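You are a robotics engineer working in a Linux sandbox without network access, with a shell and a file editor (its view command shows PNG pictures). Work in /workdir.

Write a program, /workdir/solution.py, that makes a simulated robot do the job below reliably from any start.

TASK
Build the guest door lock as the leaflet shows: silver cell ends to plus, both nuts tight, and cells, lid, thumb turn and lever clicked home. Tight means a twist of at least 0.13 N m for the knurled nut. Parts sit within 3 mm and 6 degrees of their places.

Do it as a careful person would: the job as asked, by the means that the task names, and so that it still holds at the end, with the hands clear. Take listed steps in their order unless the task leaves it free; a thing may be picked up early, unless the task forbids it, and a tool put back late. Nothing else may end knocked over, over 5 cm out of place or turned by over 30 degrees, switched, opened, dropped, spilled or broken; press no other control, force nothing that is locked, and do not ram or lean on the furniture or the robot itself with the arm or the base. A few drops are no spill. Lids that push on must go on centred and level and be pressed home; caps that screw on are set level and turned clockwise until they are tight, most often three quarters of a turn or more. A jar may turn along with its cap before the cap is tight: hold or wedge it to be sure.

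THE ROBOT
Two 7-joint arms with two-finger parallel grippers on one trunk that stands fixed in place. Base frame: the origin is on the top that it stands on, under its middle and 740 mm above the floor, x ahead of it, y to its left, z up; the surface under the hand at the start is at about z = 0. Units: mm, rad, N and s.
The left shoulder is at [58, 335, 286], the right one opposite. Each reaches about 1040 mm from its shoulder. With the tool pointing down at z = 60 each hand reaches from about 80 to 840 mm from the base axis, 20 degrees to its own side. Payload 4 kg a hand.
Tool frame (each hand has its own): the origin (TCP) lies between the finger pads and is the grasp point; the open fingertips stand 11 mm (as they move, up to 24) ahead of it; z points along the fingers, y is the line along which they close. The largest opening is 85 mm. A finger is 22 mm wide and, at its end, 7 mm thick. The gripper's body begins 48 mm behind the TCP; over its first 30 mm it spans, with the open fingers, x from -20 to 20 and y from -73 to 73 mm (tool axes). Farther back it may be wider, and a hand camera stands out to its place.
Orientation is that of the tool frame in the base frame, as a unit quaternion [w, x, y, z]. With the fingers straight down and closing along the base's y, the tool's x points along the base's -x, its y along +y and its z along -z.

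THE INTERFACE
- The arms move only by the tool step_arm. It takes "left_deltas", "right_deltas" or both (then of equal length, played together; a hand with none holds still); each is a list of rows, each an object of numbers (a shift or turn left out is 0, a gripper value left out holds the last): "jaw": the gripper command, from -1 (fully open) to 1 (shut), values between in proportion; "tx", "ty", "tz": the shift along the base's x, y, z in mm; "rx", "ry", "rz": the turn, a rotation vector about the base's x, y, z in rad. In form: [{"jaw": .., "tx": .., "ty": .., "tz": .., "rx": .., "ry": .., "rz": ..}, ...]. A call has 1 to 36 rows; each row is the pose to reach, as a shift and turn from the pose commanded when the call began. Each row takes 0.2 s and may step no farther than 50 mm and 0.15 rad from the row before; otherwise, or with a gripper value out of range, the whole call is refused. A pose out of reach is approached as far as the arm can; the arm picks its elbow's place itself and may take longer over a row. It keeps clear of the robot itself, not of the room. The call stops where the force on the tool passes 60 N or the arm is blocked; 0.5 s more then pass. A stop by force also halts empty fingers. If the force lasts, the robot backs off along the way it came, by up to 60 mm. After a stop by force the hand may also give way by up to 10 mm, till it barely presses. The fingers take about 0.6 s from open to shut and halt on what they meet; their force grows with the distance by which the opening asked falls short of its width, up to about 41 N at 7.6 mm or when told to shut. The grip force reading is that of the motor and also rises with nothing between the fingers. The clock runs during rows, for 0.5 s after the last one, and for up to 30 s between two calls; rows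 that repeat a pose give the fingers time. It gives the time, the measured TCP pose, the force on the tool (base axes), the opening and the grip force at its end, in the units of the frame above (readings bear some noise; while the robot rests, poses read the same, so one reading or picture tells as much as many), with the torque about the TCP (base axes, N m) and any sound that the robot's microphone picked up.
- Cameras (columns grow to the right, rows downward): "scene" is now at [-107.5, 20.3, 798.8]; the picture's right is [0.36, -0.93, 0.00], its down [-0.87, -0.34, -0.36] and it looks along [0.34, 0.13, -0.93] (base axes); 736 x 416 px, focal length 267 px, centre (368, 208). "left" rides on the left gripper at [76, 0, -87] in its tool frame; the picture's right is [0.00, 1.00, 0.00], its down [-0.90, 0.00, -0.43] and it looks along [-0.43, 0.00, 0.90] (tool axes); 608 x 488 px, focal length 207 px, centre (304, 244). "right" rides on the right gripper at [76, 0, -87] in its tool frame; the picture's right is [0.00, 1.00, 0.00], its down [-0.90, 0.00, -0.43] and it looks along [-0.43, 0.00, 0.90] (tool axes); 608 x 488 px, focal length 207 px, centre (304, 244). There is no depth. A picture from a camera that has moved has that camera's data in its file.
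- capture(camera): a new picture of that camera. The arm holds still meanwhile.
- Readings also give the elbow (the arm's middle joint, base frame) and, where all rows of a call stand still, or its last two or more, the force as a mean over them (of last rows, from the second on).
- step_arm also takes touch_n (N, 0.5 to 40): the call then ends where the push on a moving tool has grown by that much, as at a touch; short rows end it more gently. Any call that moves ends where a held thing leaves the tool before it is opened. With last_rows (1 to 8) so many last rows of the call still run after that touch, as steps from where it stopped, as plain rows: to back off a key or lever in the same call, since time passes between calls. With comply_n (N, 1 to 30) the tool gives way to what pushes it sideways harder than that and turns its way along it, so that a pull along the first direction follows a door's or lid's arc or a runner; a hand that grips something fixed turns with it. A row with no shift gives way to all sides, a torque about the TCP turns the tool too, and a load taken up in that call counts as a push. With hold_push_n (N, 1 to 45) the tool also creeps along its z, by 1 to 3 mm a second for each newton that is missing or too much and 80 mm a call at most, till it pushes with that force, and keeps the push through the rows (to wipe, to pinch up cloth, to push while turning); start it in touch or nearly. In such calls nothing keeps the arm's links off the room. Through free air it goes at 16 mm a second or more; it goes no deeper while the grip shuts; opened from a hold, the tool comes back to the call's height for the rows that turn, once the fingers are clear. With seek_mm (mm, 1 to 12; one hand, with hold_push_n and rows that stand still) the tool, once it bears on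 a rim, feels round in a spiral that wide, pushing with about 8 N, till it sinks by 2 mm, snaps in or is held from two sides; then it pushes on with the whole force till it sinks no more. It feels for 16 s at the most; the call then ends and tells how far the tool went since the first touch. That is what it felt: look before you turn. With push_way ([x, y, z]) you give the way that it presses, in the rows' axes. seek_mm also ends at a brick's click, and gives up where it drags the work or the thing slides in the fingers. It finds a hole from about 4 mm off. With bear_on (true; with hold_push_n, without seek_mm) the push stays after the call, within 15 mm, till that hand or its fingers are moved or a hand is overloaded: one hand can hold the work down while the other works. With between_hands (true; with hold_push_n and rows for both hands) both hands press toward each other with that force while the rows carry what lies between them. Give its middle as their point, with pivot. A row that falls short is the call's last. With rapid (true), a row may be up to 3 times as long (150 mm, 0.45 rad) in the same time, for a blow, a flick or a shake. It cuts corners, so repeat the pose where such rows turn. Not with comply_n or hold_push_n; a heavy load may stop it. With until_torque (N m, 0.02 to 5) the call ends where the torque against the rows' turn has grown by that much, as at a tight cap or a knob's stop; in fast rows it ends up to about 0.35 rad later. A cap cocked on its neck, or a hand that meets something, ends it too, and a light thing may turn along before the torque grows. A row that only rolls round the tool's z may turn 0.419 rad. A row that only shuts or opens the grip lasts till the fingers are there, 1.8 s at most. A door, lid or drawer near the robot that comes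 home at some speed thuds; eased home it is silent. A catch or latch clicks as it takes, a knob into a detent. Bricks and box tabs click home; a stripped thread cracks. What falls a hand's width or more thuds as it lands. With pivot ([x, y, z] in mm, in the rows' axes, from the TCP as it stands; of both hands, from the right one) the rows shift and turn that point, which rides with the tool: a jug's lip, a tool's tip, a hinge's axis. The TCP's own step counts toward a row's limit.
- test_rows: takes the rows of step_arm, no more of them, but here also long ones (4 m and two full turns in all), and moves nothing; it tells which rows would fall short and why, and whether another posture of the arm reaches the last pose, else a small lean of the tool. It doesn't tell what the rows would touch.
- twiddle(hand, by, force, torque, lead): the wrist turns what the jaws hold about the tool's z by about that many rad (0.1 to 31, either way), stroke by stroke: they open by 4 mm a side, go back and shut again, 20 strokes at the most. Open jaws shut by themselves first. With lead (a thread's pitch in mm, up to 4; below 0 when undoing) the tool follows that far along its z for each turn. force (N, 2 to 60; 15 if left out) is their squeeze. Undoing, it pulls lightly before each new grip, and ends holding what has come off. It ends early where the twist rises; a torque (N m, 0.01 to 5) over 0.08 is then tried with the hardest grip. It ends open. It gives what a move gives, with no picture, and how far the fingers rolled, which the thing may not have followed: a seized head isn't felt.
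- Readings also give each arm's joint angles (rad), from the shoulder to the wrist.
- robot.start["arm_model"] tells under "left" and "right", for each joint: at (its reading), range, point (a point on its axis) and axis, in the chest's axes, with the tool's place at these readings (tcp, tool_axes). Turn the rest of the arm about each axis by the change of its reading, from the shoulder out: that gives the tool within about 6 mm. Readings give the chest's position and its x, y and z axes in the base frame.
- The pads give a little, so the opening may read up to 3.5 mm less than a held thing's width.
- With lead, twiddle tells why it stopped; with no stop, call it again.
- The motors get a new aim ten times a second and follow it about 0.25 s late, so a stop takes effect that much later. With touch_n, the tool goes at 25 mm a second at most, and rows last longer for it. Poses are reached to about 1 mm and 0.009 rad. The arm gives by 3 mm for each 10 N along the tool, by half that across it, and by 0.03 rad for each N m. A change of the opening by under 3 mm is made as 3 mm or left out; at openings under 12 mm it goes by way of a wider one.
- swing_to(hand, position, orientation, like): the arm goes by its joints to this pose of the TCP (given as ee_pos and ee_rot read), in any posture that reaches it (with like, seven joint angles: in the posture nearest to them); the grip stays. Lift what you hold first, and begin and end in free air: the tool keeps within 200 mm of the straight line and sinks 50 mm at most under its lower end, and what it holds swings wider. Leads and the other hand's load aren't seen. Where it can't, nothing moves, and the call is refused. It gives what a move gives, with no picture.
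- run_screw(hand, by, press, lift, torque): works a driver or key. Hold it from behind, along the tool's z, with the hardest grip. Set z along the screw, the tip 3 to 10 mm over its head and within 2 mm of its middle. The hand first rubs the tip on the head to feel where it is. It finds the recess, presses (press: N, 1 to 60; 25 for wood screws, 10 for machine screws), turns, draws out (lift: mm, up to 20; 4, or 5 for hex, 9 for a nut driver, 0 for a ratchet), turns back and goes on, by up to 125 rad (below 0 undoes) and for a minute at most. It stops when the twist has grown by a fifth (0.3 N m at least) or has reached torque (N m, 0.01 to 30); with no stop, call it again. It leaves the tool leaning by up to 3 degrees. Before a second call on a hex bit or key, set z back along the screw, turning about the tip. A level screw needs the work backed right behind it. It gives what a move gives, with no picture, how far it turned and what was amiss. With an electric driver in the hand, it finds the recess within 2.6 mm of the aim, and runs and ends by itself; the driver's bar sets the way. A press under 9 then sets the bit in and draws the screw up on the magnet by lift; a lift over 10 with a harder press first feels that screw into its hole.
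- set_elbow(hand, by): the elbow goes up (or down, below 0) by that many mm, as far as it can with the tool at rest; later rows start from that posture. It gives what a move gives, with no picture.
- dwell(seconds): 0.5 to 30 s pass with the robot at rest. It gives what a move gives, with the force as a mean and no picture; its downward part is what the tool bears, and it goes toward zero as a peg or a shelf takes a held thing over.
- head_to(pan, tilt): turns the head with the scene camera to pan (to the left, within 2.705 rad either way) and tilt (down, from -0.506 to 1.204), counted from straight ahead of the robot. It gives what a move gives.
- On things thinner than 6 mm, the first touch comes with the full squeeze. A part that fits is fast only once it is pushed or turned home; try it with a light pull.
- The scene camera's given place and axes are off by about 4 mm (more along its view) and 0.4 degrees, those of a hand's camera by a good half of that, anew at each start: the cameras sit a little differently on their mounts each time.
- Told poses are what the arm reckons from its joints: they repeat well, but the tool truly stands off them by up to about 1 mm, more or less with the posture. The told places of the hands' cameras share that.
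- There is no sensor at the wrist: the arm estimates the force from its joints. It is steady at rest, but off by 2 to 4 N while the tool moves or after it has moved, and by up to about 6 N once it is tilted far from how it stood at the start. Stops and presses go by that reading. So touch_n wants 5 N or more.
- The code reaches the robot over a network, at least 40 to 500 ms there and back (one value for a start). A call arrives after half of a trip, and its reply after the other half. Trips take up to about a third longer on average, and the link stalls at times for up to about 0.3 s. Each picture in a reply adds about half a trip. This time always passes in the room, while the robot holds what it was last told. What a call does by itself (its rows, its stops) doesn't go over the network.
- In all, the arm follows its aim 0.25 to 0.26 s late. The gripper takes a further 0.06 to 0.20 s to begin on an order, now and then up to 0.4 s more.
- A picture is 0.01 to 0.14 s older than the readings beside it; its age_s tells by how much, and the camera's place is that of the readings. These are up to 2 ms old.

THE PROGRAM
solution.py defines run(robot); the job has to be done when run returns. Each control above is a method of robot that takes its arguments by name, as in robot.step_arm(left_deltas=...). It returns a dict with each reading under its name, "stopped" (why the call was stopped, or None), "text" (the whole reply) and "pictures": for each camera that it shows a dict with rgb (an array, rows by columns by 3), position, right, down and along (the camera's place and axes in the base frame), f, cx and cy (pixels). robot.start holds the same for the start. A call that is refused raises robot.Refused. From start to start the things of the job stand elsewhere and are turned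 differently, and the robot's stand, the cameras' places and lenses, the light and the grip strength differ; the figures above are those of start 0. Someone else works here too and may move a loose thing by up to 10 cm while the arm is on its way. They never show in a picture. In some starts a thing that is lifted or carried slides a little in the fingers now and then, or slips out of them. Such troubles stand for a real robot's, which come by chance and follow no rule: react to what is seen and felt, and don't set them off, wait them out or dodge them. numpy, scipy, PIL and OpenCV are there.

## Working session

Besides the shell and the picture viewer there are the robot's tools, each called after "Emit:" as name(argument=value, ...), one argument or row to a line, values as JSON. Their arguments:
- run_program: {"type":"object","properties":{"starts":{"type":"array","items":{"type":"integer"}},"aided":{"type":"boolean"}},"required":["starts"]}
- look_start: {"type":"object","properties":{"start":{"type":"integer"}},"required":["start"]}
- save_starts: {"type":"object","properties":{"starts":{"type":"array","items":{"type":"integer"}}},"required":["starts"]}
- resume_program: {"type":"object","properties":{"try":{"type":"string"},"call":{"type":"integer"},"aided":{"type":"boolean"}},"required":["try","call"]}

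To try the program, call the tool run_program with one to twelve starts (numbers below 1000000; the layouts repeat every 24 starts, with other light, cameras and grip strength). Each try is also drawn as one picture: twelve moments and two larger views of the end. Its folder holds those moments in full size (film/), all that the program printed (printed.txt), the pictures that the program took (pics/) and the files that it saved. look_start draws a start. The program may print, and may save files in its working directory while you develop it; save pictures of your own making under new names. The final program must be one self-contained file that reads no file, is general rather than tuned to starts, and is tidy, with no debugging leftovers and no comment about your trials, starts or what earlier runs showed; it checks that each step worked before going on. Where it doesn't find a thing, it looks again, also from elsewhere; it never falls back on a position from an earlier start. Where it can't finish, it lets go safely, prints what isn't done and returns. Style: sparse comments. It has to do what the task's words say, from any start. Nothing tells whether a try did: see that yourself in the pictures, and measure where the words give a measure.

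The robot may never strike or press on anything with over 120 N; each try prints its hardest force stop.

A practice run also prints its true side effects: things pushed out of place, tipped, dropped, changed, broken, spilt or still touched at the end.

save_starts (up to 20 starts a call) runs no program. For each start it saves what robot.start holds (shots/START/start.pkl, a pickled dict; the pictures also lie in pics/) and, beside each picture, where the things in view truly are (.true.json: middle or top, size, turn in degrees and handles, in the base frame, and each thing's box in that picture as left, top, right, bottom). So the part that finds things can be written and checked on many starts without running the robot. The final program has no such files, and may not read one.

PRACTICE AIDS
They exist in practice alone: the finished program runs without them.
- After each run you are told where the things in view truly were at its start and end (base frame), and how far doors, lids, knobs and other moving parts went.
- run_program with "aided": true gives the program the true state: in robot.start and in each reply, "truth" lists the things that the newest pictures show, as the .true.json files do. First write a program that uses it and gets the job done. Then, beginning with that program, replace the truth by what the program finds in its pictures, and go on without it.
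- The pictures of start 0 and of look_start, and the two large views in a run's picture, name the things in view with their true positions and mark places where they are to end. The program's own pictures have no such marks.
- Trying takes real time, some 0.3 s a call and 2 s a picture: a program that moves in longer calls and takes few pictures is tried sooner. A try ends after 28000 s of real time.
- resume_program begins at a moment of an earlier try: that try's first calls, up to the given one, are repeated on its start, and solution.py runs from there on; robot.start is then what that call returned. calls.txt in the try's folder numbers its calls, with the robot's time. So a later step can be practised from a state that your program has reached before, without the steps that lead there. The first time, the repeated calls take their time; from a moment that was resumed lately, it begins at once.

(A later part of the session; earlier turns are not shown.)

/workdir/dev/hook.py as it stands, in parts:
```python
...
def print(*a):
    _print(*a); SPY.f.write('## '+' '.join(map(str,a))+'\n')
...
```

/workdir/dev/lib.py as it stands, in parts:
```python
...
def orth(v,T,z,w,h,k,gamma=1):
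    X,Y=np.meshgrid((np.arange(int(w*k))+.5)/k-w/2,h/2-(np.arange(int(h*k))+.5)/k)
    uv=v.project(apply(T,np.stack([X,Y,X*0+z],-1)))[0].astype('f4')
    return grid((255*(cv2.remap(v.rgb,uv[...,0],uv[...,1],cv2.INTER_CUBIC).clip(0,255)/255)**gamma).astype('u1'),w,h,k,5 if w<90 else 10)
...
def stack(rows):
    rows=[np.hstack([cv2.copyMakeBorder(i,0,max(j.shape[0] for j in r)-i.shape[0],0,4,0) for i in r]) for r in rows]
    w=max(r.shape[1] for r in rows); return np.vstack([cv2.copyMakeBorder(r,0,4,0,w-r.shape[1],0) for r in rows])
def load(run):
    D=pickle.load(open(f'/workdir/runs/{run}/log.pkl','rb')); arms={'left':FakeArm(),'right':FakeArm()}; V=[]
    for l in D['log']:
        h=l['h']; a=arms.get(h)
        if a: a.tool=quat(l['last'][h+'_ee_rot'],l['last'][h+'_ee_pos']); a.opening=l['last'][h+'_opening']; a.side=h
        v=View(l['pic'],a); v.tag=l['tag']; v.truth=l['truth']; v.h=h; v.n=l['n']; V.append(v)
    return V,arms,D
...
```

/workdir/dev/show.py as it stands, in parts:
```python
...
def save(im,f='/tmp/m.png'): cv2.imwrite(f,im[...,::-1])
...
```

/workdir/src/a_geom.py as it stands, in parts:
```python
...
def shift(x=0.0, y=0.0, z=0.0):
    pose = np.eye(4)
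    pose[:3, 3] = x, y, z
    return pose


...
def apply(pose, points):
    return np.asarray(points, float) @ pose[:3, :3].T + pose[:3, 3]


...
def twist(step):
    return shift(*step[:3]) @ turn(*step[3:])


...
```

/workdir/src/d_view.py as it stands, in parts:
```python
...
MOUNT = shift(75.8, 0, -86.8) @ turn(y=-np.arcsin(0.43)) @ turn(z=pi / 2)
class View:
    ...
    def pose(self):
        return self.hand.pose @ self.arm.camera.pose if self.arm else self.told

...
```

```bash
cd /workdir; cat src/h_plan.py src/k_bench.py
```

```text
# ---------------------------------------------------------------- grips

# A way to hold a part: the tool's pose in the part's frame.
Grip = namedtuple('Grip', 'tool width cost')
# A grip at one place, for one arm. The part's pose there is the like-looking one that the grip is meant for.
Way = namedtuple('Way', 'cost arm grip part tool opening')


def pinch(x, y, z, width, depth, cost=0.0, frame=np.eye(4)):
    """Grips that close along the frame's y on a point, with the fingertips about depth past it."""
    return [Grip(shift(x, y, z) @ frame @ turn(y=pitch) @ DOWN @ turn(z=flip)
                 @ shift(slide, 0, depth - less - tip_reach(width)), width, cost + 0.6 * less + 0.15 * abs(slide))
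            for pitch in radians(range(-180, 180, 15)) for flip in (0, pi)
            for less in (0, min(depth / 2, 3)) for slide in (0, -5, 5)]


ACROSS = turn(z=pi / 2)
GRIPS = {
    'cassette': pinch(0, 0, 9, 40, 3.4),
    'board': pinch(0, 0, 8.5, 17.8, 4, frame=ACROSS) + pinch(0, 0, 9.5, 19.6, 3, 0.7),
    'spindle': pinch(0, 0, 62, 8, 8),
    'tailpiece': pinch(0, 0, 49, 6, 7),
    'holder': [g for x in (0, -18, 18, -35, 35) for g in pinch(2.5 + x, 0, 8.5, 44, 3.5, abs(x) / 15)],
    'cell': [g for x in (0, -10, 10) for g in pinch(x, 0, 7, 14, 3, abs(x) / 10)],
    'cover': [g for x in (0, -20, 20, -40, 40) for g in pinch(x, 0, 16, 56, 8, abs(x) / 15)],
    'nut': pinch(0, 0, 7, 18, 4.5),
    'lid': [g for x in (0, -20, 20, -40, 40) for g in pinch(x, 0, 17, 56, 8, abs(x) / 15)],
    'thumb turn': pinch(0, 0, 14, 12.2, 6),
    'lever': pinch(0, 0, 33, 25.6, 9, frame=ACROSS)
    + [g for y in (60, 75, 90) for g in pinch(0, y, 38.5, 12.5, 7, y / 60, turn(x=pi / 2))],
}
FOLDS = {'cassette': 4, 'spindle': 4, 'tailpiece': 4, 'nut': 12, 'thumb turn': 2, 'block': 2, 'cell rest': 2}


def alike(kind):
    """The turns that leave a thing looking the same."""
    count = FOLDS.get(kind, 1)
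    return [turn(z=2 * pi * k / count) for k in range(count)]


def tilt_cost(tool):
    return 7 * lean(tool) ** 2


class Station:
    """A pose at which a part is to be taken or left."""

    def __init__(self, bench, part, pose, spares, most_lean=0.9):
        self.bench, self.part, self.spares = bench, part, spares
        self.poses = [pose @ same for same in alike(part.kind)]
        self.most_lean = most_lean
        self.found, self.crowded = {}, {}

    def upright(self, grip):
        """The part's poses for which the tool points well down and closes about level."""
        return [(k, pose, tool) for k, pose in enumerate(self.poses) for tool in [pose @ grip.tool]
                if -tool[2, 2] > np.cos(self.most_lean) and abs(tool[2, 1]) < 0.25]

    def least(self, grip):
        return min((tilt_cost(tool) for *_, tool in self.upright(grip)), default=np.inf)

    def way(self, arm, grip):
        key = arm.side, id(grip)
        if key not in self.found:
            best = Way(np.inf, arm, grip, None, None, None)
            for k, pose, tool in self.upright(grip):
                if self.bench.shunned(arm, tool):
                    continue
                cost = tilt_cost(tool) + arm.posture(aloft(tool), tool)[1]
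                if cost < best.cost:
                    if (k, id(grip)) not in self.crowded:
                        openings = [min(85.0, grip.width + spare) for spare in self.spares]
                        self.crowded[k, id(grip)] = min((self.bench.crowding(tool, opening, self.part) + n, opening)
                                                        for n, opening in enumerate(openings))
                    crowding, opening = self.crowded[k, id(grip)]
                    if cost + crowding < best.cost:
                        best = Way(cost + crowding, arm, grip, pose, tool, opening)
            self.found[key] = best
        return self.found[key]


def best_ways(arms, kind, *stations, count=1, limit=np.inf):
    """The cheapest ways through all the stations with one grip, as (cost, ways)."""
    found = []
    bounds = [(grip.cost + sum(s.least(grip) for s in stations), grip) for grip in GRIPS[kind]]
    for bound, grip in sorted(bounds, key=lambda pair: pair[0]):
        if bound >= (found[count - 1][0] if len(found) >= count else limit):
            break
        for arm in arms:
            cost, ways = grip.cost + 0.7 * arm.parked, []
            for station in stations:
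                if cost < limit:
                    ways.append(station.way(arm, grip))
                    cost += ways[-1].cost
            if cost < limit:
                found = sorted(found + [(cost, ways)], key=lambda pair: pair[0])
    return found[:count]


def plan_handover(arms, kind, source, target):
    """Ways to take a part with one arm and leave it with the other, and its pose in the air between."""
    best = np.inf, None
    for giver, taker in (arms, arms[::-1]):
        takes, leaves = best_ways([giver], kind, source, count=30), best_ways([taker], kind, target, count=10)
        pairs = [(a + b, first, second) for a, (first,) in takes for b, (second,) in leaves]
        for cost, first, second in sorted(pairs, key=lambda pair: pair[0]):
            if cost >= best[0]:
                break
            hands = [Thing('hand', w.grip.tool, gripper(min(85.0, w.grip.width + 24))) for w in (first, second)]
            if hands[0].gap(hands[1].skin, 30) < 28:
                continue
            down = unit(first.grip.tool[:3, 2] + second.grip.tool[:3, 2])
            level = turn(*Rotation.align_vectors([-UP], [down])[0].as_rotvec())
            for yaw in np.linspace(-pi, pi, 24, False):
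                air = flat(400, 0, 250, yaw) @ level @ shift(*-(first.grip.tool + second.grip.tool)[:3, 3] / 2)
                postures = [w.arm.posture(air @ w.grip.tool) for w in (first, second)]
                total = cost + sum(p[1] for p in postures)
                if total < np.inf:
                    links = [along_links(w.arm.chain(p[0])[0])[:-4] for w, p in zip((first, second), postures)]
                    total += 2 + 2 * giver.sign * (air @ first.grip.tool)[1, 2]
                    if total < best[0] and cdist(*links).min() > 150:
                        best = total, (first, air, second)
    return best

# ---------------------------------------------------------------- the bench

# Where a part goes in the door's frame, how far over that it may first touch, and the push that clicks it home.
Step = namedtuple('Step', 'kind seat entry click')
HOLDER_X = 90.3
STEPS = [
    Step('cassette', shift(SPINDLE_X, 0, PLATE), 4, 0),
    Step('board', shift(-20.4, 0, 68), 6, 0),
    Step('spindle', shift(SPINDLE_X, 0, 40), 38, 0),
    Step('tailpiece', shift(TAILPIECE_X, 0, 44), 20, 0),
    Step('holder', shift(HOLDER_X, 0, PLATE), 4, 0),
    *[Step('cell', shift(HOLDER_X + 2.5 + x, y, PLATE + 2.4), 12, 30) for x in (-27.2, 27.2) for y in (11, -11)],
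    Step('cover', shift(-63.1, 0, PLATE), 46, 0),
    *[Step('nut', shift(x, 0, COVER_TOP), 6, 0) for x in STUD_XS],
    Step('lid', shift(91.7, 0, PLATE), 18, 30),
    Step('thumb turn', shift(TAILPIECE_X, 0, COVER_TOP), 12, 30),
    Step('lever', shift(SPINDLE_X, 0, COVER_TOP), 22, 30),
]


def tips(tool, opening):
    return tool @ shift(z=tip_reach(opening))


class Bench:
    def __init__(self, robot):
        self.robot, self.reading = robot, robot.start
        self.arms = [Arm(self, side) for side in ('left', 'right')]
        self.body = Thing('body', np.eye(4), Shape(
            [post(*arm.shoulder[:2], 56, (0, 350), 'white') for arm in self.arms]
            + [post(0, 0, 56, (0, 120), 'grey'), box((-60, 60), 32, (0, 400), 'grey')]))
        self.door, self.fitted, self.loose = None, [], []
        self.bad_tools = []

    def things(self, *but):
        return [t for t in [self.door] + self.fitted + self.loose if t and t not in but]

    def other(self, arm):
        return self.arms[arm is self.arms[0]]

    def shunned(self, arm, tool):
        return any(arm is a and norm(tool[:3, 3] - t[:3, 3]) < 12 and angle_between(tool, t) < 0.2
                   for a, t in self.bad_tools)

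    def crowding(self, tool, opening, *but):
        """How near the hand comes to things at this pose, as a cost."""
        points = apply(tool, gripper(round(opening, 1)).skin)
        gaps = np.array([t.gap(points, 8) for t in self.things(*but) if norm(t.middle - tool[:3, 3]) < 400] + [8])
        body = self.body.gap(points, 30)
        if gaps.min() < 0.7 or points[:, 2].min() < 1 or body < 8:
            return np.inf
        return 2 * ((1 - gaps / 8) ** 2).sum() + 2 * (1 - body / 30) + self.clutter(points)

    def clutter(self, points):
        return 0.0

    def go_over(self, arm, tool):
        """Brings the hand to the travel height over a pose."""
        self.other(arm).park()
        joints = arm.posture(aloft(tool), tool)[0]
        if joints is None:
            raise Trouble('out of reach')
        stopped = arm.rise()
        if not stopped:
            near = np.abs(joints - arm.joints).max() < 0.25
            stopped = arm.move(aloft(tool)) if near else arm.swing(aloft(tool), joints)
        if stopped:
            raise Trouble(stopped)

    def look_from(self, arm, tool):
        self.go_over(arm, tool)
        arm.move(tool, rest=2)
        return arm.look()

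    def viewpoint(self, arms, x, y, z, yaws):
        """The easiest arm and tool pose for a picture of that spot."""
        best = np.inf, None, None
        for (rank, yaw), arm in itertools.product(enumerate(yaws), arms):
            tool = flat(x, y, z, yaw) @ DOWN @ shift(x=-40)
            cost = arm.posture(aloft(tool), tool)[1] + 0.5 * rank + norm(tool[:2, 3] - arm.shoulder[:2]) / 500
            if cost < best[0]:
                cost += 3 * self.crowding(tool, 85.0)
                best = min(best, (cost, arm, tool), key=lambda entry: entry[0])
        return best[1:]

    def view_door(self, arm):
        """Pictures of the door at four turns of the hand."""
        door, tools = self.door, []
        for quarter, wanted in enumerate((40, -110, -70, 80)):
            yaw = yaw_of(door.pose) + quarter * pi / 2
            for x in sorted(np.arange(-180, 181, 20), key=lambda x: abs(x - wanted)):
                tool = self.viewpoint([arm], *apply(door.pose, (x, 0, 0))[:2], 150, (yaw, yaw + 0.5, yaw - 0.5))[1]
                if tool is not None:
                    tools.append(tool)
                    break
        return tools

    def calibrate(self, views):
        """Finds the door, and where the cameras truly sit on the hands."""
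        door, hands = self.door, [v.hand for v in views]
        plays = lambda: ([play(door, door.pose, (10, 10, 0), (0, 0, 0.05))]
                         + [play(arm.camera, MOUNT, (2, 2, 3), 0.004) for arm in self.arms])
        sweep(door, views, [], door.pose, (18, 18, 0, 0, 0, 0.04), 19)
        for _ in range(3):
            fit([door] + hands, views, [], plays(), (8, 6, 5, 4))
        fit([door] + hands, views, [], plays() + [play(hand, hand.pose, 0.4, 0.001) for hand in hands])
        print('door', door.pose[:2, 3], np.degrees(yaw_of(door.pose)), edge_support(door, views, []),
              *[untwist(inv(MOUNT) @ arm.camera.pose) * [1, 1, 1, 1e3, 1e3, 1e3] for arm in self.arms])

    def survey(self):
        for arm in self.arms:
            arm.park()
        self.find_door()
        spots = [self.viewpoint(self.arms, x, self.door.pose[1, 3] + y, TRAVEL_Z, yaws)
                 for x, yaws in ((440, (pi, 2.6, -2.6)), (180, (0, 0.6, -0.6, 1.2, -1.2, pi / 2, -pi / 2)))
                 for y in np.array([-400, 0, 400]) * np.sign(x - 300)]
        views = []
        for arm in self.arms[::-1]:
            tools = self.view_door(arm) + [tool for owner, tool in spots if owner is arm]
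            views += [self.look_from(arm, tool) for tool in sorted(tools, key=lambda t: arm.posture(aloft(t), t)[0][6])]
        self.calibrate(views)
        self.detect(views)

    # ------------------------------------------------------------ taking and leaving

    def settle(self, part, view):
        """Fits a lying part to a close picture."""
        others, frame = self.things(part), shift(*part.middle)
        sweep(part, [view], others, frame, (6, 6, 0, 0, 0, min(0.2, 6 / part.shape.radius)))
        fit([part], [view], others, [play(part, frame, (5, 5, 0.2), (0.002, 0.002, 0.2))])
        return edge_support(part, [view], others)

    def take(self, part, way):
        arm, grip = way.arm, way.grip
        part.pose = way.part
        self.go_over(arm, way.tool)
        top = part.skin[:, 2].max()
        arm.move(raised(way.tool, max(top + 25, 55) - tips(way.tool, way.opening)[2, 3]), opening=way.opening, rest=2)
        before = part.pose
        support = self.settle(part, arm.look())
        print('take', part.kind, arm.side, 'support %.2f' % support, untwist(inv(before) @ part.pose))
        if support < 0.35:
            raise Trouble(f'the {part.kind} is not where it was')
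        tool = part.pose @ grip.tool
        self.descend(arm, tool, top + 6 - tips(tool, way.opening)[2, 3])
        self.grasp(arm, part, grip)
        arm.move(raised(arm.tool, 25), step=10)

    def descend(self, arm, tool, guard):
        arm.move(raised(tool, guard), step=20)
        stopped = arm.move(tool, step=4, touch_n=9)
        print('  at', untwist(inv(tool) @ arm.tool), stopped)
        if stopped and arm.tool[2, 3] - tool[2, 3] > 2:
            raise Trouble('the fingers met something')

    def grasp(self, arm, part, grip):
        arm.set_jaws(0)
        print('  width', arm.opening, grip.width)
        if not grip.width - 4.5 < arm.opening < grip.width + 2.5:
            raise Trouble(f'missed the {part.kind}')
        centred = inv(inv(part.pose) @ arm.tool)
        off = untwist(centred @ grip.tool) * [1, 0, 1, 0, 1, 0]
        arm.load, arm.hold = part, twist(off) @ inv(grip.tool)

    def sight(self, arm):
        """A picture over the door. The hand's pose in it is put right by the door."""
        view = arm.look()
        fixed = [self.door] + self.fitted
        state = fit([self.door], [view], self.things(self.door), [play(view.hand, view.hand.pose, 1.0, 0.002)])
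        print('  hand off', state[0] * [1, 1, 1, 1e3, 1e3, 1e3])
        return view

    def check_hold(self, arm, view):
        part, others = arm.load, self.things(arm.load)
        frame = tips(view.hand.pose, arm.opening) @ shift(z=-5)
        part.pose = view.hand.pose @ arm.hold
        spin = 0.2 if part.kind in ('nut', 'lever') else 0.01
        state = fit([part], [view], others, [play(part, frame, (1, 0.4, 1), (0.01, 0.03, spin))])
        support = edge_support(part, [view], others)
        print('  in hand', state[0] * [1, 1, 1, 57, 57, 57], 'support %.2f' % support)
        arm.hold = inv(view.hand.pose) @ part.pose

    def hand_over(self, part, first, air, second):
        giver, taker = first.arm, second.arm
        giver.rise()
        tool = air @ inv(giver.hold)
        giver.swing(tool, giver.posture(tool)[0])
        giver.move(tool, rest=2)
        self.check_hold(giver, giver.look())
        back = part.pose @ second.grip.tool @ shift(z=-70)
        taker.swing(back, taker.posture(back)[0])
        opening = second.grip.width + 20
        taker.move(part.pose @ second.grip.tool @ shift(z=-40), opening=opening, rest=2)
        view = taker.look()
        hand = Thing('hand', giver.tool, gripper(round(giver.opening, 1)))
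        state = fit([part], [view], [hand], [play(part, shift(*part.middle), 2.0, 0.01)], (6, 4, 3, 2, 1.5, 1.5))
        print('  seen by taker', state[0], edge_support(part, [view], [hand]))
        stopped = taker.move(part.pose @ second.grip.tool, step=5, touch_n=9)
        self.grasp(taker, part, second.grip)
        giver.load = None
        giver.set_jaws(first.grip.width + 20)
        giver.move(giver.tool @ shift(z=-90), step=25)
        giver.park()

    def fit_part(self, step):
        seat = self.door.pose @ step.seat
        part = self.choose(step.kind)
        source = Station(self, part, part.pose, (14, 7))
        target = Station(self, part, raised(seat, 6 * (step.kind == 'cell')), (5,), 0.1 if step.kind == 'nut' else 0.9)
        plans = best_ways(self.arms, step.kind, source, target)
        if plans:
            cost, (first, second) = plans[0]
            print('plan', step.kind, first.arm.side, '%.1f' % cost, 'lean %.2f' % lean(first.tool), first.opening, first.tool[:3, 3])
            self.take(part, first)
        else:
            cost, plan = plan_handover(self.arms, step.kind, source, target)
            if not plan:
                raise Trouble('no plan')
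            first, air, second = plan
            print('handover', first.arm.side, cost, untwist(first.grip.tool), untwist(second.grip.tool))
            self.take(part, first)
            self.hand_over(part, first, air, second)
        self.mark('held')
        self.insert(step, part, second, seat @ inv(target.poses[0]) @ second.part)

    def insert(self, step, part, way, seat):
        arm = way.arm
        self.go_over(arm, seat @ inv(arm.hold))
        arm.move(raised(seat, step.entry + 14) @ inv(arm.hold), step=30, rest=2)
        told = arm.tool
        view = self.sight(arm)
        self.check_hold(arm, view)
        tool = told @ inv(view.hand.pose) @ seat @ inv(arm.hold)
        arm.move(raised(tool, step.entry + 8), step=5)
        arm.move(raised(tool, step.entry + 3), step=5)
        print('  over', arm.tool[:3, 3] - tool[:3, 3])
        stopped = arm.move(raised(tool, -4), step=3, touch_n=6)
        print('  touch', arm.tool[:3, 3] - tool[:3, 3], arm.read('contact_force'))
        self.mark('touched')
        self.finish(step, part, way, seat, tool)

    def finish(self, step, part, way, seat, tool):
        arm = way.arm
        arm.push(12, 2)
        print('  push', arm.tool[:3, 3] - tool[:3, 3], arm.read('contact_force'))
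        if step.kind == 'nut':
            arm.call('twiddle', hand=arm.side, by=25, force=20, torque=0.18, lead=0.8)
            print('  twiddle', arm.tool[:3, 3] - tool[:3, 3], arm.read('contact_force'))
        elif step.click and step.kind != 'cell':
            arm.push(step.click, 2)
            print('  click', arm.tool[:3, 3] - tool[:3, 3], arm.read('contact_force'))
        arm.load = None
        arm.set_jaws(way.opening)
        if step.kind == 'cell':
            arm.move(raised(arm.tool, 18))
            down = tool @ shift(z=tip_reach(way.grip.width) - tip_reach(0))
            down = raised(down, 14 - apply(inv(seat), tips(seat @ way.grip.tool, way.grip.width)[:3, 3])[2])
            arm.move(raised(down, 9), opening=0, rest=2)
            arm.move(raised(down, -2), step=3, touch_n=6)
            print('  on cell', arm.tool[:3, 3] - down[:3, 3], arm.read('contact_force'))
            arm.push(step.click, 2)
            print('  click', arm.tool[:3, 3] - down[:3, 3], arm.read('contact_force'))
        arm.move(raised(arm.tool, 15), step=8)
        arm.move(raised(arm.tool, 25), opening=60, rest=2)
        part.pose = seat
        self.loose.remove(part)
        self.fitted.append(part)
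        view = self.sight(arm)
        others = self.things(part)
        fit([part], [view], others, [play(part, seat, (1.5, 1.5, 3), 0.03)], (6, 4, 3, 2, 1.5, 1.5))
        print('  seated', untwist(inv(self.door.pose @ step.seat) @ part.pose @ inv(inv(self.door.pose @ step.seat) @ seat)) * [1, 1, 1, 57, 57, 57],
              'support %.2f' % edge_support(part, [view], others))

    def mark(self, name):
        pass
```

```bash
cd /workdir; cat dev/aid.py dev/state.py dev/t1.py dev/hook.py dev/build.sh dev/lib.py dev/offline.py dev/p; tail -n +151 runs/010_start0/trace.txt | cut -c1-260; cat runs/010_start0/printed.txt | tail -5
```

```text
import pickle as _p, os as _os
NAMES={'spring cassette':'cassette','lock circuit board':'board','square spindle':'spindle','brass tailpiece':'tailpiece','cell holder':'holder','lock cover':'cover','lock cell':'cell','knurled nut':'nut','battery lid':'lid','thumb turn':'thumb turn','door lever':'lever','lever rest':'lever rest','cell rest':'cell rest','spindle block':'block'}
LEAF=Shape([box(210,(-96+k*20,96),(0,(k+1)*40),'white',trust=0) for k in range(7)])
def from_truth(t,views=()):
    k=NAMES.get(t['name']); c=t['centre']; yaw=radians(t['yaw'])
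    if t['name']=='leaflet': return Thing('leaflet',flat(c[0],c[1],0,yaw),LEAF)
    if k is None: return None
    if k!='lever': return Thing(k,flat(c[0],c[1],t['foot_top_z'][0],yaw))
    best=[]
    for s in(1,-1):
        for y in(1,-1):
            th=Thing(k,flat(*c,yaw+y*pi/2)@turn(y=s*pi/2)@shift(0,-51,-23))
            vs=sorted(views,key=lambda v:norm(v.pose[:3,3]-th.middle))[:4]
            fit([th],vs,[],[play(th,shift(*th.middle),2,.05)]); best.append((edge_support(th,vs,[]),th))
    return max(best,key=lambda b:b[0])[1]
def _find_door(s):
    s.robot.head_to(pan=0,tilt=1.1); v=View(s.robot.capture(camera='scene')['pictures']['scene'])
    X,Y=np.meshgrid(np.arange(150,450,3.),np.arange(-650,350,3.),indexing='ij')
    im=sample(v.rgb,v.project(np.stack([X,Y,X*0+60],-1))[0]); w=np.median(im.reshape(-1,3),0); l=np.log((im+8)/(w+8))
    m=((l[...,0]-l[...,1]>.2)&(l[...,1]-l[...,2]<.4)).astype('f4')
    k=cv2.blur(m,(123,43)); i=np.unravel_index(k.argmax(),k.shape); s.door=Thing('door',flat(X[i]-5,Y[i],0,-pi/2))
    sweep(s.door,[v],[],s.door.pose,(25,25,0,0,0,0)); print('scene door',s.door.pose[:2,3])
    for t in SPY.truth:
        if t['name']=='leaflet': s.loose.append(from_truth(t))
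def _detect(s,views):
    seen=[]
    for l in SPY.log[::-1]:
        for t in l['truth'] or []:
            if not any(u['name']==t['name'] and (t['name'] not in('lock cell','knurled nut') or norm(np.subtract(u['centre'],t['centre']))<10) for u in seen): seen.append(t)
    s.loose=[th for th in (from_truth(t,views) for t in seen) if th]
    print('found',len(s.loose),sorted(t.kind[:4] for t in s.loose))
def _choose(s,kind): return [t for t in s.loose if t.kind==kind][0]
Bench.find_door,Bench.detect,Bench.choose=_find_door,_detect,_choose

import pickle as _p
class _Pk(_p.Pickler):
    def persistent_id(s,o):
        if o is SPY: return 'robot'
        if isinstance(o,View): return 'view'
        if isinstance(o,type) and o.__name__ in('Bench','Arm','Thing','Shape','Solid','Table'): return 'c:'+o.__name__
        for k,v in SHAPES.items():
            if o is v: return 's:'+k
class _Un(_p.Unpickler):
    def persistent_load(s,k): return SPY if k=='robot' else None if k=='view' else globals()[k[2:]] if k[0]=='c' else SHAPES[k[2:]]
def dump_state(b,name):
    b.reading={k:v for k,v in b.reading.items() if k!='pictures'}
    for a in b.arms: a.heard=''
    with open(f'state_{name}.pkl','wb') as f: _Pk(f).dump(b)
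    SPY.f.write(f'== state {name} at call {SPY.n}\n')
def load_state(run,name):
    b=_Un(open(f'/workdir/runs/{run}/state_{name}.pkl','rb')).load()
    if 'left_ee_pos' in SPY.start: b.reading=SPY.start
    return b
def old_views(b,run,idx):
    L=_p.load(open(f'/workdir/runs/{run}/log.pkl','rb'))['log']; keep=b.reading; V=[]
    for i in idx:
        b.reading=L[i]['last']; V.append(View(L[i]['pic'],[a for a in b.arms if a.side==L[i]['h']][0]))
    b.reading=keep; return V
def steps(b,lo,hi):
    global TAG
    for i in range(lo,hi):
        step=STEPS[i]; dump_state(b,i); TAG=f'{i}{step.kind}'
        for k in range(3):
            try: b.fit_part(step); break
            except Trouble as e:
                print('TROUBLE',e); part=b.choose(step.kind)
                for a in b.arms:
                    if not a.parked:
                        a.load=None; a.move(aloft(a.tool),opening=85,rest=3); v=a.look()
                c=[t for t in SPY.truth if NAMES.get(t['name'])==step.kind]; print(c)
                c=[t for t in c if all(norm(f.middle-t['centre'])>8 for f in b.things(part) if f.kind==step.kind)]
                part.pose=from_truth(min(c,key=lambda t:norm(part.middle-t['centre'])),[v]).pose
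    dump_state(b,hi)

def run(robot):
    b=load_state('009_start0',0)
    b.calibrate(old_views(b,'009_start0',range(1,15)))
    steps(b,0,5)


import pickle as _pk, time as _tm, traceback as _tb
class _Spy:
    def __init__(s, robot):
        s._r=robot; s.start=robot.start; s.Refused=robot.Refused; s.log=[]; s.last=robot.start; s.n=0; s.truth=robot.start.get('truth'); s.f=open('trace.txt','w'); s.t0=_tm.time()
    def __getattr__(s,name):
        def f(**k):
            try: r=getattr(s._r,name)(**k)
            except s.Refused as e:
                s.f.write(f'   REFUSED {name} {e}\n'); raise
            s.n+=1
            if r.get('truth') is not None: s.truth=r['truth']
            if name=='capture':
                c=k['camera']; s.log.append(dict(n=s.n,h=c,pic=r['pictures'][c],last={a:b for a,b in s.last.items() if a not in('pictures','text','arm_model')},truth=r.get('truth'),tag=globals().get('TAG')))
                s.f.write(f'{s.n} capture {c} #{len(s.log)-1}\n')
            elif name=='test_rows': s.f.write(f"{s.n} test {r['text'][:150]}\n")
            else:
                s.last=r; h=k.get('hand') or ('left' if 'left_deltas' in k else 'right')
                known=('time','left_','right_','chest','head pan','left joints','right joints')
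                extra=' | '.join(l for l in r['text'].split('\n') if not l.startswith(known))
                o={a:b for a,b in k.items() if not a.endswith('deltas') and a not in('hand','like','orientation','position')}
                s.f.write(f"{s.n} t{r['time']} {name[:5]} {h[0]} {o or ''} p{r[h+'_ee_pos']} F{r[h+'_contact_force']} w{r[h+'_opening']} g{r[h+'_finger_force']} ey{r[h+'_elbow'][1]} {extra[:260]}\n")
            s.f.flush()
            return r
        return f
_print=print
def print(*a):
    _print(*a); SPY.f.write('## '+' '.join(map(str,a))+'\n')
_run=run
def run(robot):
    global SPY
    SPY=_Spy(robot); np.set_printoptions(precision=2,suppress=True,linewidth=170)
    try: globals().get('trial',_run)(SPY)
    finally:
        _pk.dump(dict(log=SPY.log,start=robot.start,extra=globals().get('EXTRA')),open('log.pkl','wb'))
        _print('real %.0f s, cpu %.0f s'%(_tm.time()-SPY.t0,_tm.process_time()))
#!/bin/bash
# build.sh [trial.py] -> dev build ; build.sh final -> clean build
cd /workdir
if [ "$1" = final ]; then cat src/*.py > solution.py; else cat src/*.py "$@" dev/hook.py > solution.py; fi
python3 -m py_compile solution.py && wc -l solution.py
import glob, sys, pickle, json
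sys.path.insert(0,'/workdir/dev')
for _f in sorted(glob.glob('/workdir/src/*.py')):
    exec(compile(open(_f).read(),_f,'exec'))
from show import mont, save
np.set_printoptions(precision=2,suppress=True,linewidth=170)
def quat(q,p):
    T=np.eye(4); T[:3,:3]=Rotation.from_quat([*q[1:],q[0]]).as_matrix(); T[:3,3]=p; return T
class FakeArm:
    def __init__(s): s.camera=SimpleNamespace(pose=MOUNT.copy()); s.opening=85.1
    mount=property(lambda s:s.camera.pose,lambda s,v:setattr(s.camera,'pose',v))
def overlay(view,things,others=None,X=None,r=None,out=500,gamma=1):
    if X is None: X=things[0].middle; r=r or things[0].shape.radius*1.15
    uv,z=view.project(X); k=out/(2*r*view.f/z)
    M=np.array([[k,0,out/2-k*uv[0]],[0,k,out/2-k*uv[1]]])
    im=cv2.warpAffine((255*(view.rgb/255)**gamma).astype('u1'),M,(out,out),flags=cv2.INTER_CUBIC)
    for t in things:
        o=Outline(t,view,others if others is not None else things)
        if not len(o.points): continue
        p=view.project(apply(t.pose,o.points))[0]@M[:,:2].T+M[:,2]
        for q,w in zip(p,o.weight): cv2.circle(im,(int(q[0]*8),int(q[1]*8)),7,(255,0,255) if w>.3 else (0,255,255),-1,cv2.LINE_AA,3)
    return im
def metrology(thing,views,others=[],free=True,cam=False,fingers=0,sig=1.0,lock=(),reaches=(5,4,3,2,2,1.5,1.5,1.5,1.5),vs=(.3,.001),pose_sig=(50,50,1e-3,1e-5,1e-5,1)):
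    """fit pose, solids' spans, camera mount and small per-view offsets"""
    sh=thing.shape; n=len(sh.solids); lo0,hi0=sh.lo.copy(),sh.hi.copy(); arm=views[0].arm
    base=[v.hand.pose.copy() for v in views]; pose0=thing.pose.copy()
    N=12+6*n+6*len(views)
    for it,reach in enumerate(reaches):
        sh=thing.shape; H=np.zeros((N,N)); g=np.zeros(N); rs=[]
        for vi,v in enumerate(views):
            o=Outline(thing,v,others)
            if len(o.points)<3: continue
            X,off,cl,gain=o.measure(reach); w=o.weight*cl*robust(off,reach)/.3**2
            J=np.zeros((len(X),N)); J[:,:6]=jacobian(thing.pose,X,gain); J[:,6:12]=-jacobian(v.pose,X,gain)
            J[:,12+6*n+6*vi:18+6*n+6*vi]=-jacobian(v.hand.pose,X,gain)
            u=(o.points-sh.lo[o.solid])/(sh.hi-sh.lo)[o.solid]; gl=gain@thing.pose[:3,:3]
            for k in range(3):
                J[np.arange(len(X)),12+6*o.solid+k]=gl[:,k]*(1-u[:,k]); J[np.arange(len(X)),15+6*o.solid+k]=gl[:,k]*u[:,k]
            H+=J.T@(J*w[:,None]); g+=J.T@(w*off); rs.append(np.sqrt((w*off**2).sum()/w.sum()))
        s=sig if free and it>=2 else 1e-4
        S=np.r_[pose_sig,np.array([3,3,3,.006,.006,.006])*(1 if cam else 1e-5),np.full(6*n,s),np.tile(np.repeat(vs,3),len(views))]
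        for i,k in lock: S[12+6*i+k]=1e-4
        x=np.r_[untwist(inv(pose0)@thing.pose),untwist(inv(MOUNT)@arm.mount)*cam,np.c_[sh.lo-lo0,sh.hi-hi0].ravel(),np.ravel([untwist(inv(b)@v.hand.pose) for b,v in zip(base,views)])]
        H+=np.diag(1/S**2); g-=x/S**2
        def tie(d):
            r=np.zeros(N)
            for k,c in d.items(): r[k]=c
            H[:]+=np.outer(r,r)*1e6
        for i,so in enumerate(sh.solids):
            b=12+6*i
            for k in range(3):
                if so.hi[k]-so.lo[k]<.1: tie({b+k:1,b+3+k:-1})
            if so.axis is not None:
                u,v=(so.axis+1)%3,(so.axis+2)%3; tie({b+u:1,b+3+u:-1,b+v:-1,b+3+v:1})
        zs=[(12+6*i+2+3*e,(lo0,hi0)[e][i,2]) for i in range(n) for e in (0,1)]
        for (a,za),(b,zb) in itertools.combinations(zs,2):
            if abs(za-zb)<1e-6: tie({a:1,b:-1})
        if fingers:
            for v in views:
                o=Outline(v.hand,v,[]); X,off,cl,gain=o.measure(reach); w=o.weight*cl*robust(off,reach)/.3**2*fingers
                J=-jacobian(v.pose,X,gain); H[6:12,6:12]+=J.T@(J*w[:,None]); g[6:12]+=J.T@(w*off)
        d=np.linalg.solve(H,g)
        thing.pose=thing.pose@twist(d[:6]); arm.mount=arm.mount@twist(d[6:12])
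        thing.shape=Shape([so._replace(lo=so.lo+d[12+6*i:15+6*i],hi=so.hi+d[15+6*i:18+6*i]) for i,so in enumerate(sh.solids)],sh.spacing)
        for vi,v in enumerate(views): v.hand.pose=v.hand.pose@twist(d[12+6*n+6*vi:18+6*n+6*vi])
    print(thing.kind,'pose',thing.pose[:3,3],np.degrees(rotvec(thing.pose)),'rms',np.array(rs))
    if cam: print('mount',untwist(inv(MOUNT)@arm.mount)*[1,1,1,1e3,1e3,1e3])
    if free:
        for so in thing.shape.solids:
            if so.trust: print('  %-6s'%so.stuff,'c',(so.lo+so.hi)[:2]/2,'half',(so.hi-so.lo)[:2]/2,'z',np.r_[so.lo[2],so.hi[2]])
    return np.array([untwist(inv(b)@v.hand.pose)*[1,1,1,1e3,1e3,1e3] for b,v in zip(base,views)])
def load5():
    L=pickle.load(open('/workdir/runs/005_start0/log.pkl','rb')); arms={'left':FakeArm(),'right':FakeArm()}; V=[]
    for l in L:
        a=arms[l['h']]; a.tool=quat(l['rot'],l['pos']); V.append(View(l['pic'],a))
    return V,arms
from show import grid
def orth(v,T,z,w,h,k,gamma=1):
    X,Y=np.meshgrid((np.arange(int(w*k))+.5)/k-w/2,h/2-(np.arange(int(h*k))+.5)/k)
    uv=v.project(apply(T,np.stack([X,Y,X*0+z],-1)))[0].astype('f4')
    return grid((255*(cv2.remap(v.rgb,uv[...,0],uv[...,1],cv2.INTER_CUBIC).clip(0,255)/255)**gamma).astype('u1'),w,h,k,5 if w<90 else 10)
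def deg(x,y,a,z=0): return flat(x,y,z,radians(a))
def stack(rows):
    rows=[np.hstack([cv2.copyMakeBorder(i,0,max(j.shape[0] for j in r)-i.shape[0],0,4,0) for i in r]) for r in rows]
    w=max(r.shape[1] for r in rows); return np.vstack([cv2.copyMakeBorder(r,0,4,0,w-r.shape[1],0) for r in rows])
def load(run):
    D=pickle.load(open(f'/workdir/runs/{run}/log.pkl','rb')); arms={'left':FakeArm(),'right':FakeArm()}; V=[]
    for l in D['log']:
        h=l['h']; a=arms.get(h)
        if a: a.tool=quat(l['last'][h+'_ee_rot'],l['last'][h+'_ee_pos']); a.opening=l['last'][h+'_opening']; a.side=h
        v=View(l['pic'],a); v.tag=l['tag']; v.truth=l['truth']; v.h=h; v.n=l['n']; V.append(v)
    return V,arms,D
def u8(v): return v.rgb.clip(0,255).astype('u1')
from lib import *
exec(open('/workdir/dev/aid.py').read())
DOORS={0:(295,50),1:(295,-50),2:(295,-350),3:(295,-50),4:(245,0),5:(245,-200),6:(295,-250),7:(245,-100),8:(245,-300),9:(295,-150),10:(295,-350),11:(295,-250)}
def bench(s):
    st=pickle.load(open(f'/workdir/shots/{s}/start.pkl','rb')); b=Bench(SimpleNamespace(start=st)); b.door=Thing('door',deg(*DOORS[s],-90))
    seen=[]
    for f in glob.glob(f'/workdir/shots/{s}/pics/*.true.json'):
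        tr=json.load(open(f)); tr=tr if isinstance(tr,list) else tr['things']
        for t in tr:
            if not any(u['name']==t['name'] and u['centre']==t['centre'] for u in seen): seen.append(t)
    vs=[View(st['pictures']['scene'])]
    b.loose=[th for th in (from_truth(t,vs) for t in seen) if th]
    return b
#!/bin/bash
# run a snippet from stdin with lib loaded
cd /workdir/dev; { echo "from lib import *"; cat; } > /workdir/dev/_snip$$.py; python3 _snip$$.py; rm _snip$$.py
94 t343.5 step_ r  p[295.5, -42.7, 111.0] F[1.4, 1.3, -0.1] w44.0 g40.9 ey-138.9 
95 capture right #16
##   hand off [-0.05 -0.01  0.51  1.8  -0.43 -0.92]
##   in hand [-0.62 -0.13  1.33  0.21 -1.86 -0.07] support 0.41
96 t344.6 step_ r  p[295.5, -42.2, 105.6] F[0.2, 1.4, -0.8] w44.0 g39.8 ey-129.0 
97 t345.4 step_ r  p[294.6, -41.8, 101.9] F[0.2, 1.2, 0.0] w44.0 g40.2 ey-127.9 
##   over [-0.65  0.22  7.67]
98 t346.9 step_ r {'touch_n': 6} p[295.0, -41.5, 96.6] F[0.4, 0.8, 0.2] w44.0 g40.8 ey-123.0 stopped in row 4 (right hand): the force on the tool changed by as much as was asked; the commanded pose now lies on the row's line, as far along as the tool got
##   touch [-0.25  0.52  2.37] [0.4 0.8 0.2]
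99 t349.5 step_ r {'hold_push_n': 12, 'push_way': [np.float64(-0.0), np.float64(-0.0), np.float64(-1.0)]} p[295.1, -41.5, 96.5] F[-1.6, -0.2, 12.9] w44.0 g40.5 ey-124.1 
##   push [-0.15  0.52  2.27] [-1.6 -0.2 12.9]
100 t351.3 step_ r  p[295.0, -41.5, 96.5] F[0.1, 1.3, 0.2] w48.7 g0.0 ey-124.1 
101 t352.3 step_ r  p[295.0, -41.9, 105.8] F[0.2, 0.8, -1.5] w48.7 g0.0 ey-129.1 
102 t353.5 step_ r  p[295.1, -42.3, 131.0] F[0.3, 2.1, -1.0] w59.9 g0.1 ey-142.9 
103 capture right #17
##   hand off [-0.28 -0.19  0.43  1.28  1.41 -2.33]
##   seated [ 0.8  -0.29  1.24 -0.12 -0.93  0.1 ] support 0.57
== state 5 at call 103
  touch [-0.25  0.52  2.37] [0.4 0.8 0.2]
  push [-0.15  0.52  2.27] [-1.6 -0.2 12.9]
  hand off [-0.28 -0.19  0.43  1.28  1.41 -2.33]
  seated [ 0.8  -0.29  1.24 -0.12 -0.93  0.1 ] support 0.57
real 151 s, cpu 19 s
```

View /workdir/runs/010_start0/film.png

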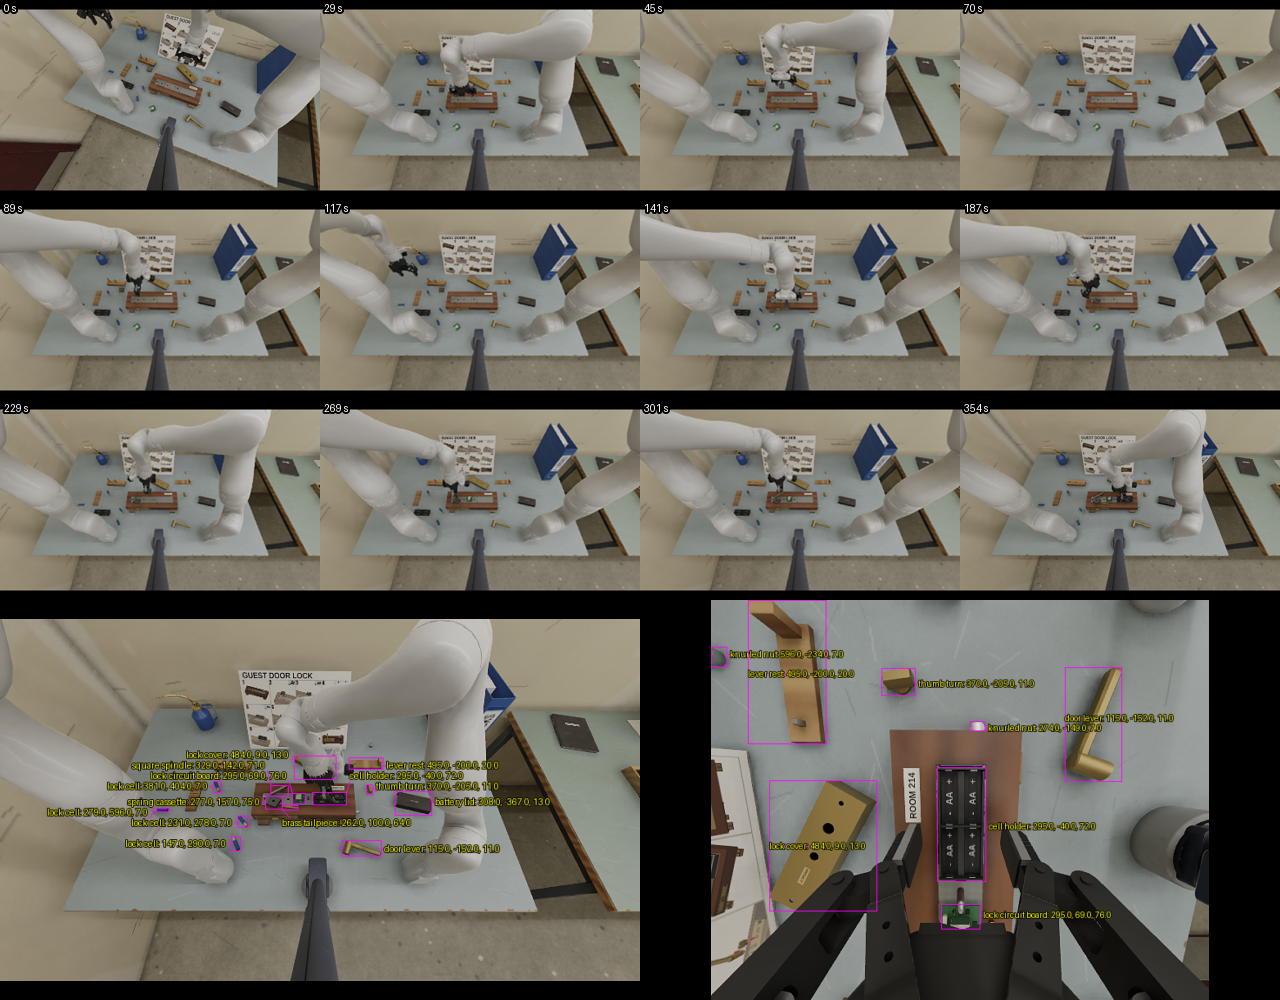

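```bash
cd /workdir/dev; cat show.py; ./p <<'EOF'
V,arms,D=load('010_start0')
arms['left'].mount=MOUNT@twist(np.r_[-0.86,0.57,0.78,4.19e-3,-1.21e-3,-1.02e-3])
arms['right'].mount=MOUNT@twist(np.r_[-1.43,-2.14,1.43,1.54e-3,1.66e-3,-4.28e-3])
door=deg(295.34,49.96,-90)
T=door@shift(-75,0,0)
rows=[[orth(V[i],T,64,110,70,5.5,0.7) for i in (7,8)],[orth(V[i],T,64,110,70,5.5,0.7) for i in (13,14)]]
V2,arms2,D2=load('009_start0')
for a in arms: arms2[a].mount=arms[a].mount
ii=sorted(range(1,15),key=lambda i:norm(V2[i].pose[:3,3]-apply(T,(0,0,64))))[:2]
rows.append([orth(V2[i],T,64,110,70,5.5,0.7) for i in ii])
save(stack(rows))
for r in D['log'][12]['truth']:
    if 'spindle' in r['name'] or 'tail' in r['name']: print(r)
print(D['start']['arm_model']['left']['range'] if 'arm_model' in D['start'] else '')
EOF
cat /workdir/runs/010_start0/calls.txt | sed -n 55,66p | cut -c1-200
```

```text
import numpy as np, cv2, pickle, sys
def mont(ims,n):
    h=max(i.shape[0] for i in ims); w=max(i.shape[1] for i in ims)
    ims=[cv2.copyMakeBorder(i,0,h-i.shape[0],0,w-i.shape[1],0) for i in ims]
    while len(ims)%n: ims.append(ims[0]*0)
    return np.vstack([np.hstack(ims[k:k+n]) for k in range(0,len(ims),n)])
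def save(im,f='/tmp/m.png'): cv2.imwrite(f,im[...,::-1])
def proj(pic,X):
    d=np.asarray(X,float)-np.array(pic['position']); z=d@np.array(pic['along'])
    return np.stack([pic['cx']+pic['f']*(d@np.array(pic['right']))/z, pic['cy']+pic['f']*(d@np.array(pic['down']))/z],-1)
def crop(pic,X,r,out=400):
    u,v=proj(pic,X); z=(np.asarray(X)-np.array(pic['position']))@np.array(pic['along']); k=out/(2*r*pic['f']/z)
    M=np.array([[k,0,out/2-k*u],[0,k,out/2-k*v]])
    return cv2.warpAffine(pic['rgb'],M,(out,out),flags=cv2.INTER_CUBIC)
def ortho(pic,c,yaw,z,w,h,k):
    xs=(np.arange(int(w*k))+.5)/k-w/2; ys=h/2-(np.arange(int(h*k))+.5)/k
    X,Y=np.meshgrid(xs,ys); ca,sa=np.cos(yaw),np.sin(yaw)
    P=np.stack([c[0]+ca*X-sa*Y,c[1]+sa*X+ca*Y,X*0+z],-1)
    uv=(proj(pic,P)-.5).astype('f4')
    return cv2.remap(pic['rgb'],uv[...,0],uv[...,1],cv2.INTER_CUBIC)
def grid(im,w,h,k,st=10):
    im=np.ascontiguousarray(im)
    for x in np.arange(-int(w/2/st)*st,w/2,st):
        u=int(round((x+w/2)*k)); cv2.line(im,(u,0),(u,8),(255,0,255)); cv2.line(im,(u,im.shape[0]-8),(u,im.shape[0]),(255,0,255))
        if x%(2*st)==0: cv2.putText(im,'%d'%x,(u-10,20),0,.4,(255,0,255))
    for y in np.arange(-int(h/2/st)*st,h/2,st):
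        v=int(round((h/2-y)*k)); cv2.line(im,(0,v),(8,v),(255,0,255)); cv2.putText(im,'%d'%y,(10,v+4),0,.4,(255,0,255))
    return im
def plane(pic,o,ex,ey,w,h,k):
    xs=(np.arange(int(w*k))+.5)/k-w/2; ys=h/2-(np.arange(int(h*k))+.5)/k
    X,Y=np.meshgrid(xs,ys)
    P=np.asarray(o)+X[...,None]*ex+Y[...,None]*ey
    uv=(proj(pic,P)-.5).astype('f4')
    return cv2.remap(pic['rgb'],uv[...,0],uv[...,1],cv2.INTER_CUBIC)
{'name': 'square spindle', 'centre': [329.0, 142.0, 71.0], 'size': [8.0, 8.0, 70.0], 'yaw': 180.0, 'tilt': 98, 'foot_top_z': [61.0, 80.0]}
{'name': 'brass tailpiece', 'centre': [475.0, 355.0, 34.0], 'size': [6.0, 6.0, 56.0], 'yaw': -93.0, 'tilt': 0, 'foot_top_z': [6.0, 62.0]}
{'name': 'spindle block', 'centre': [475.0, 355.0, 13.0], 'size': [150.0, 40.0, 26.0], 'yaw': -93.0, 'tilt': 0, 'foot_top_z': [0.0, 26.0]}
[[-3.05433, 3.05433], [-2.19911, 2.19911], [-3.05433, 3.05433], [0.03491, 2.53073], [-3.05433, 3.05433], [-2.04204, 2.04204], [-3.05433, 3.05433]]
55 142.8 s capture
56 164.8 s swing_to
57 166.6 s step_arm
58 166.7 s capture
59 167.8 s step_arm
60 169.0 s step_arm
61 170.7 s step_arm
62 171.8 s step_arm
63 173.3 s step_arm
64 176.2 s swing_to
65 178.2 s step_arm
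66 178.3 s capture
```

View /tmp/m.png

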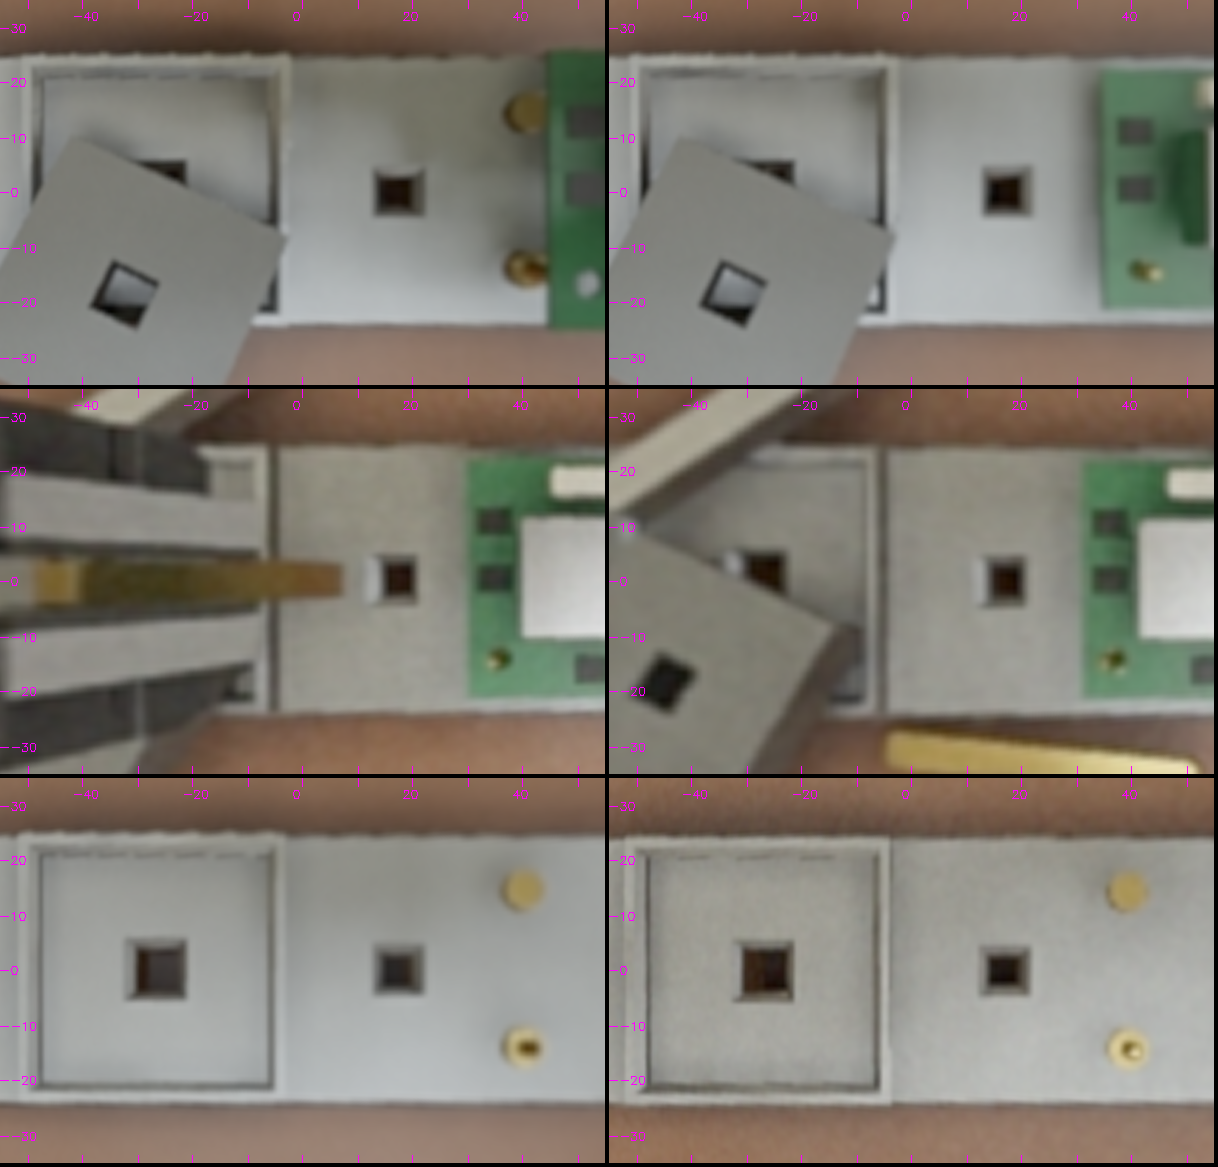

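```bash
cd /workdir/dev; ./p <<'EOF'
V,arms,D=load('010_start0')
arms['left'].mount=MOUNT@twist(np.r_[-0.86,0.57,0.78,4.19e-3,-1.21e-3,-1.02e-3])
arms['right'].mount=MOUNT@twist(np.r_[-1.43,-2.14,1.43,1.54e-3,1.66e-3,-4.28e-3])
door=deg(295.34,49.96,-90)
T=door@shift(90,0,0)
V2,arms2,D2=load('009_start0')
for a in arms: arms2[a].mount=arms[a].mount
ii=sorted(range(1,15),key=lambda i:norm(V2[i].pose[:3,3]-apply(T,(0,0,64))))[:2]
rows=[[orth(V2[i],T,64,150,70,4.2,0.7) for i in ii],[orth(V[17],T,66,150,70,4.2,0.6),orth(V[17],T,76,150,70,4.2,0.6)]]
save(stack(rows))
for i in (15,17):
  for r in D['log'][i]['truth']:
    if 'holder' in r['name']: print(r)
EOF
```

```text
{'name': 'cell holder', 'centre': [216.0, 415.0, 7.0], 'size': [118.0, 44.0, 14.0], 'yaw': 88.0, 'tilt': 0, 'foot_top_z': [0.0, 14.0]}
{'name': 'cell holder', 'centre': [295.0, -40.0, 72.0], 'size': [118.0, 44.0, 14.0], 'yaw': -90.0, 'tilt': 0, 'foot_top_z': [65.0, 79.0]}
```

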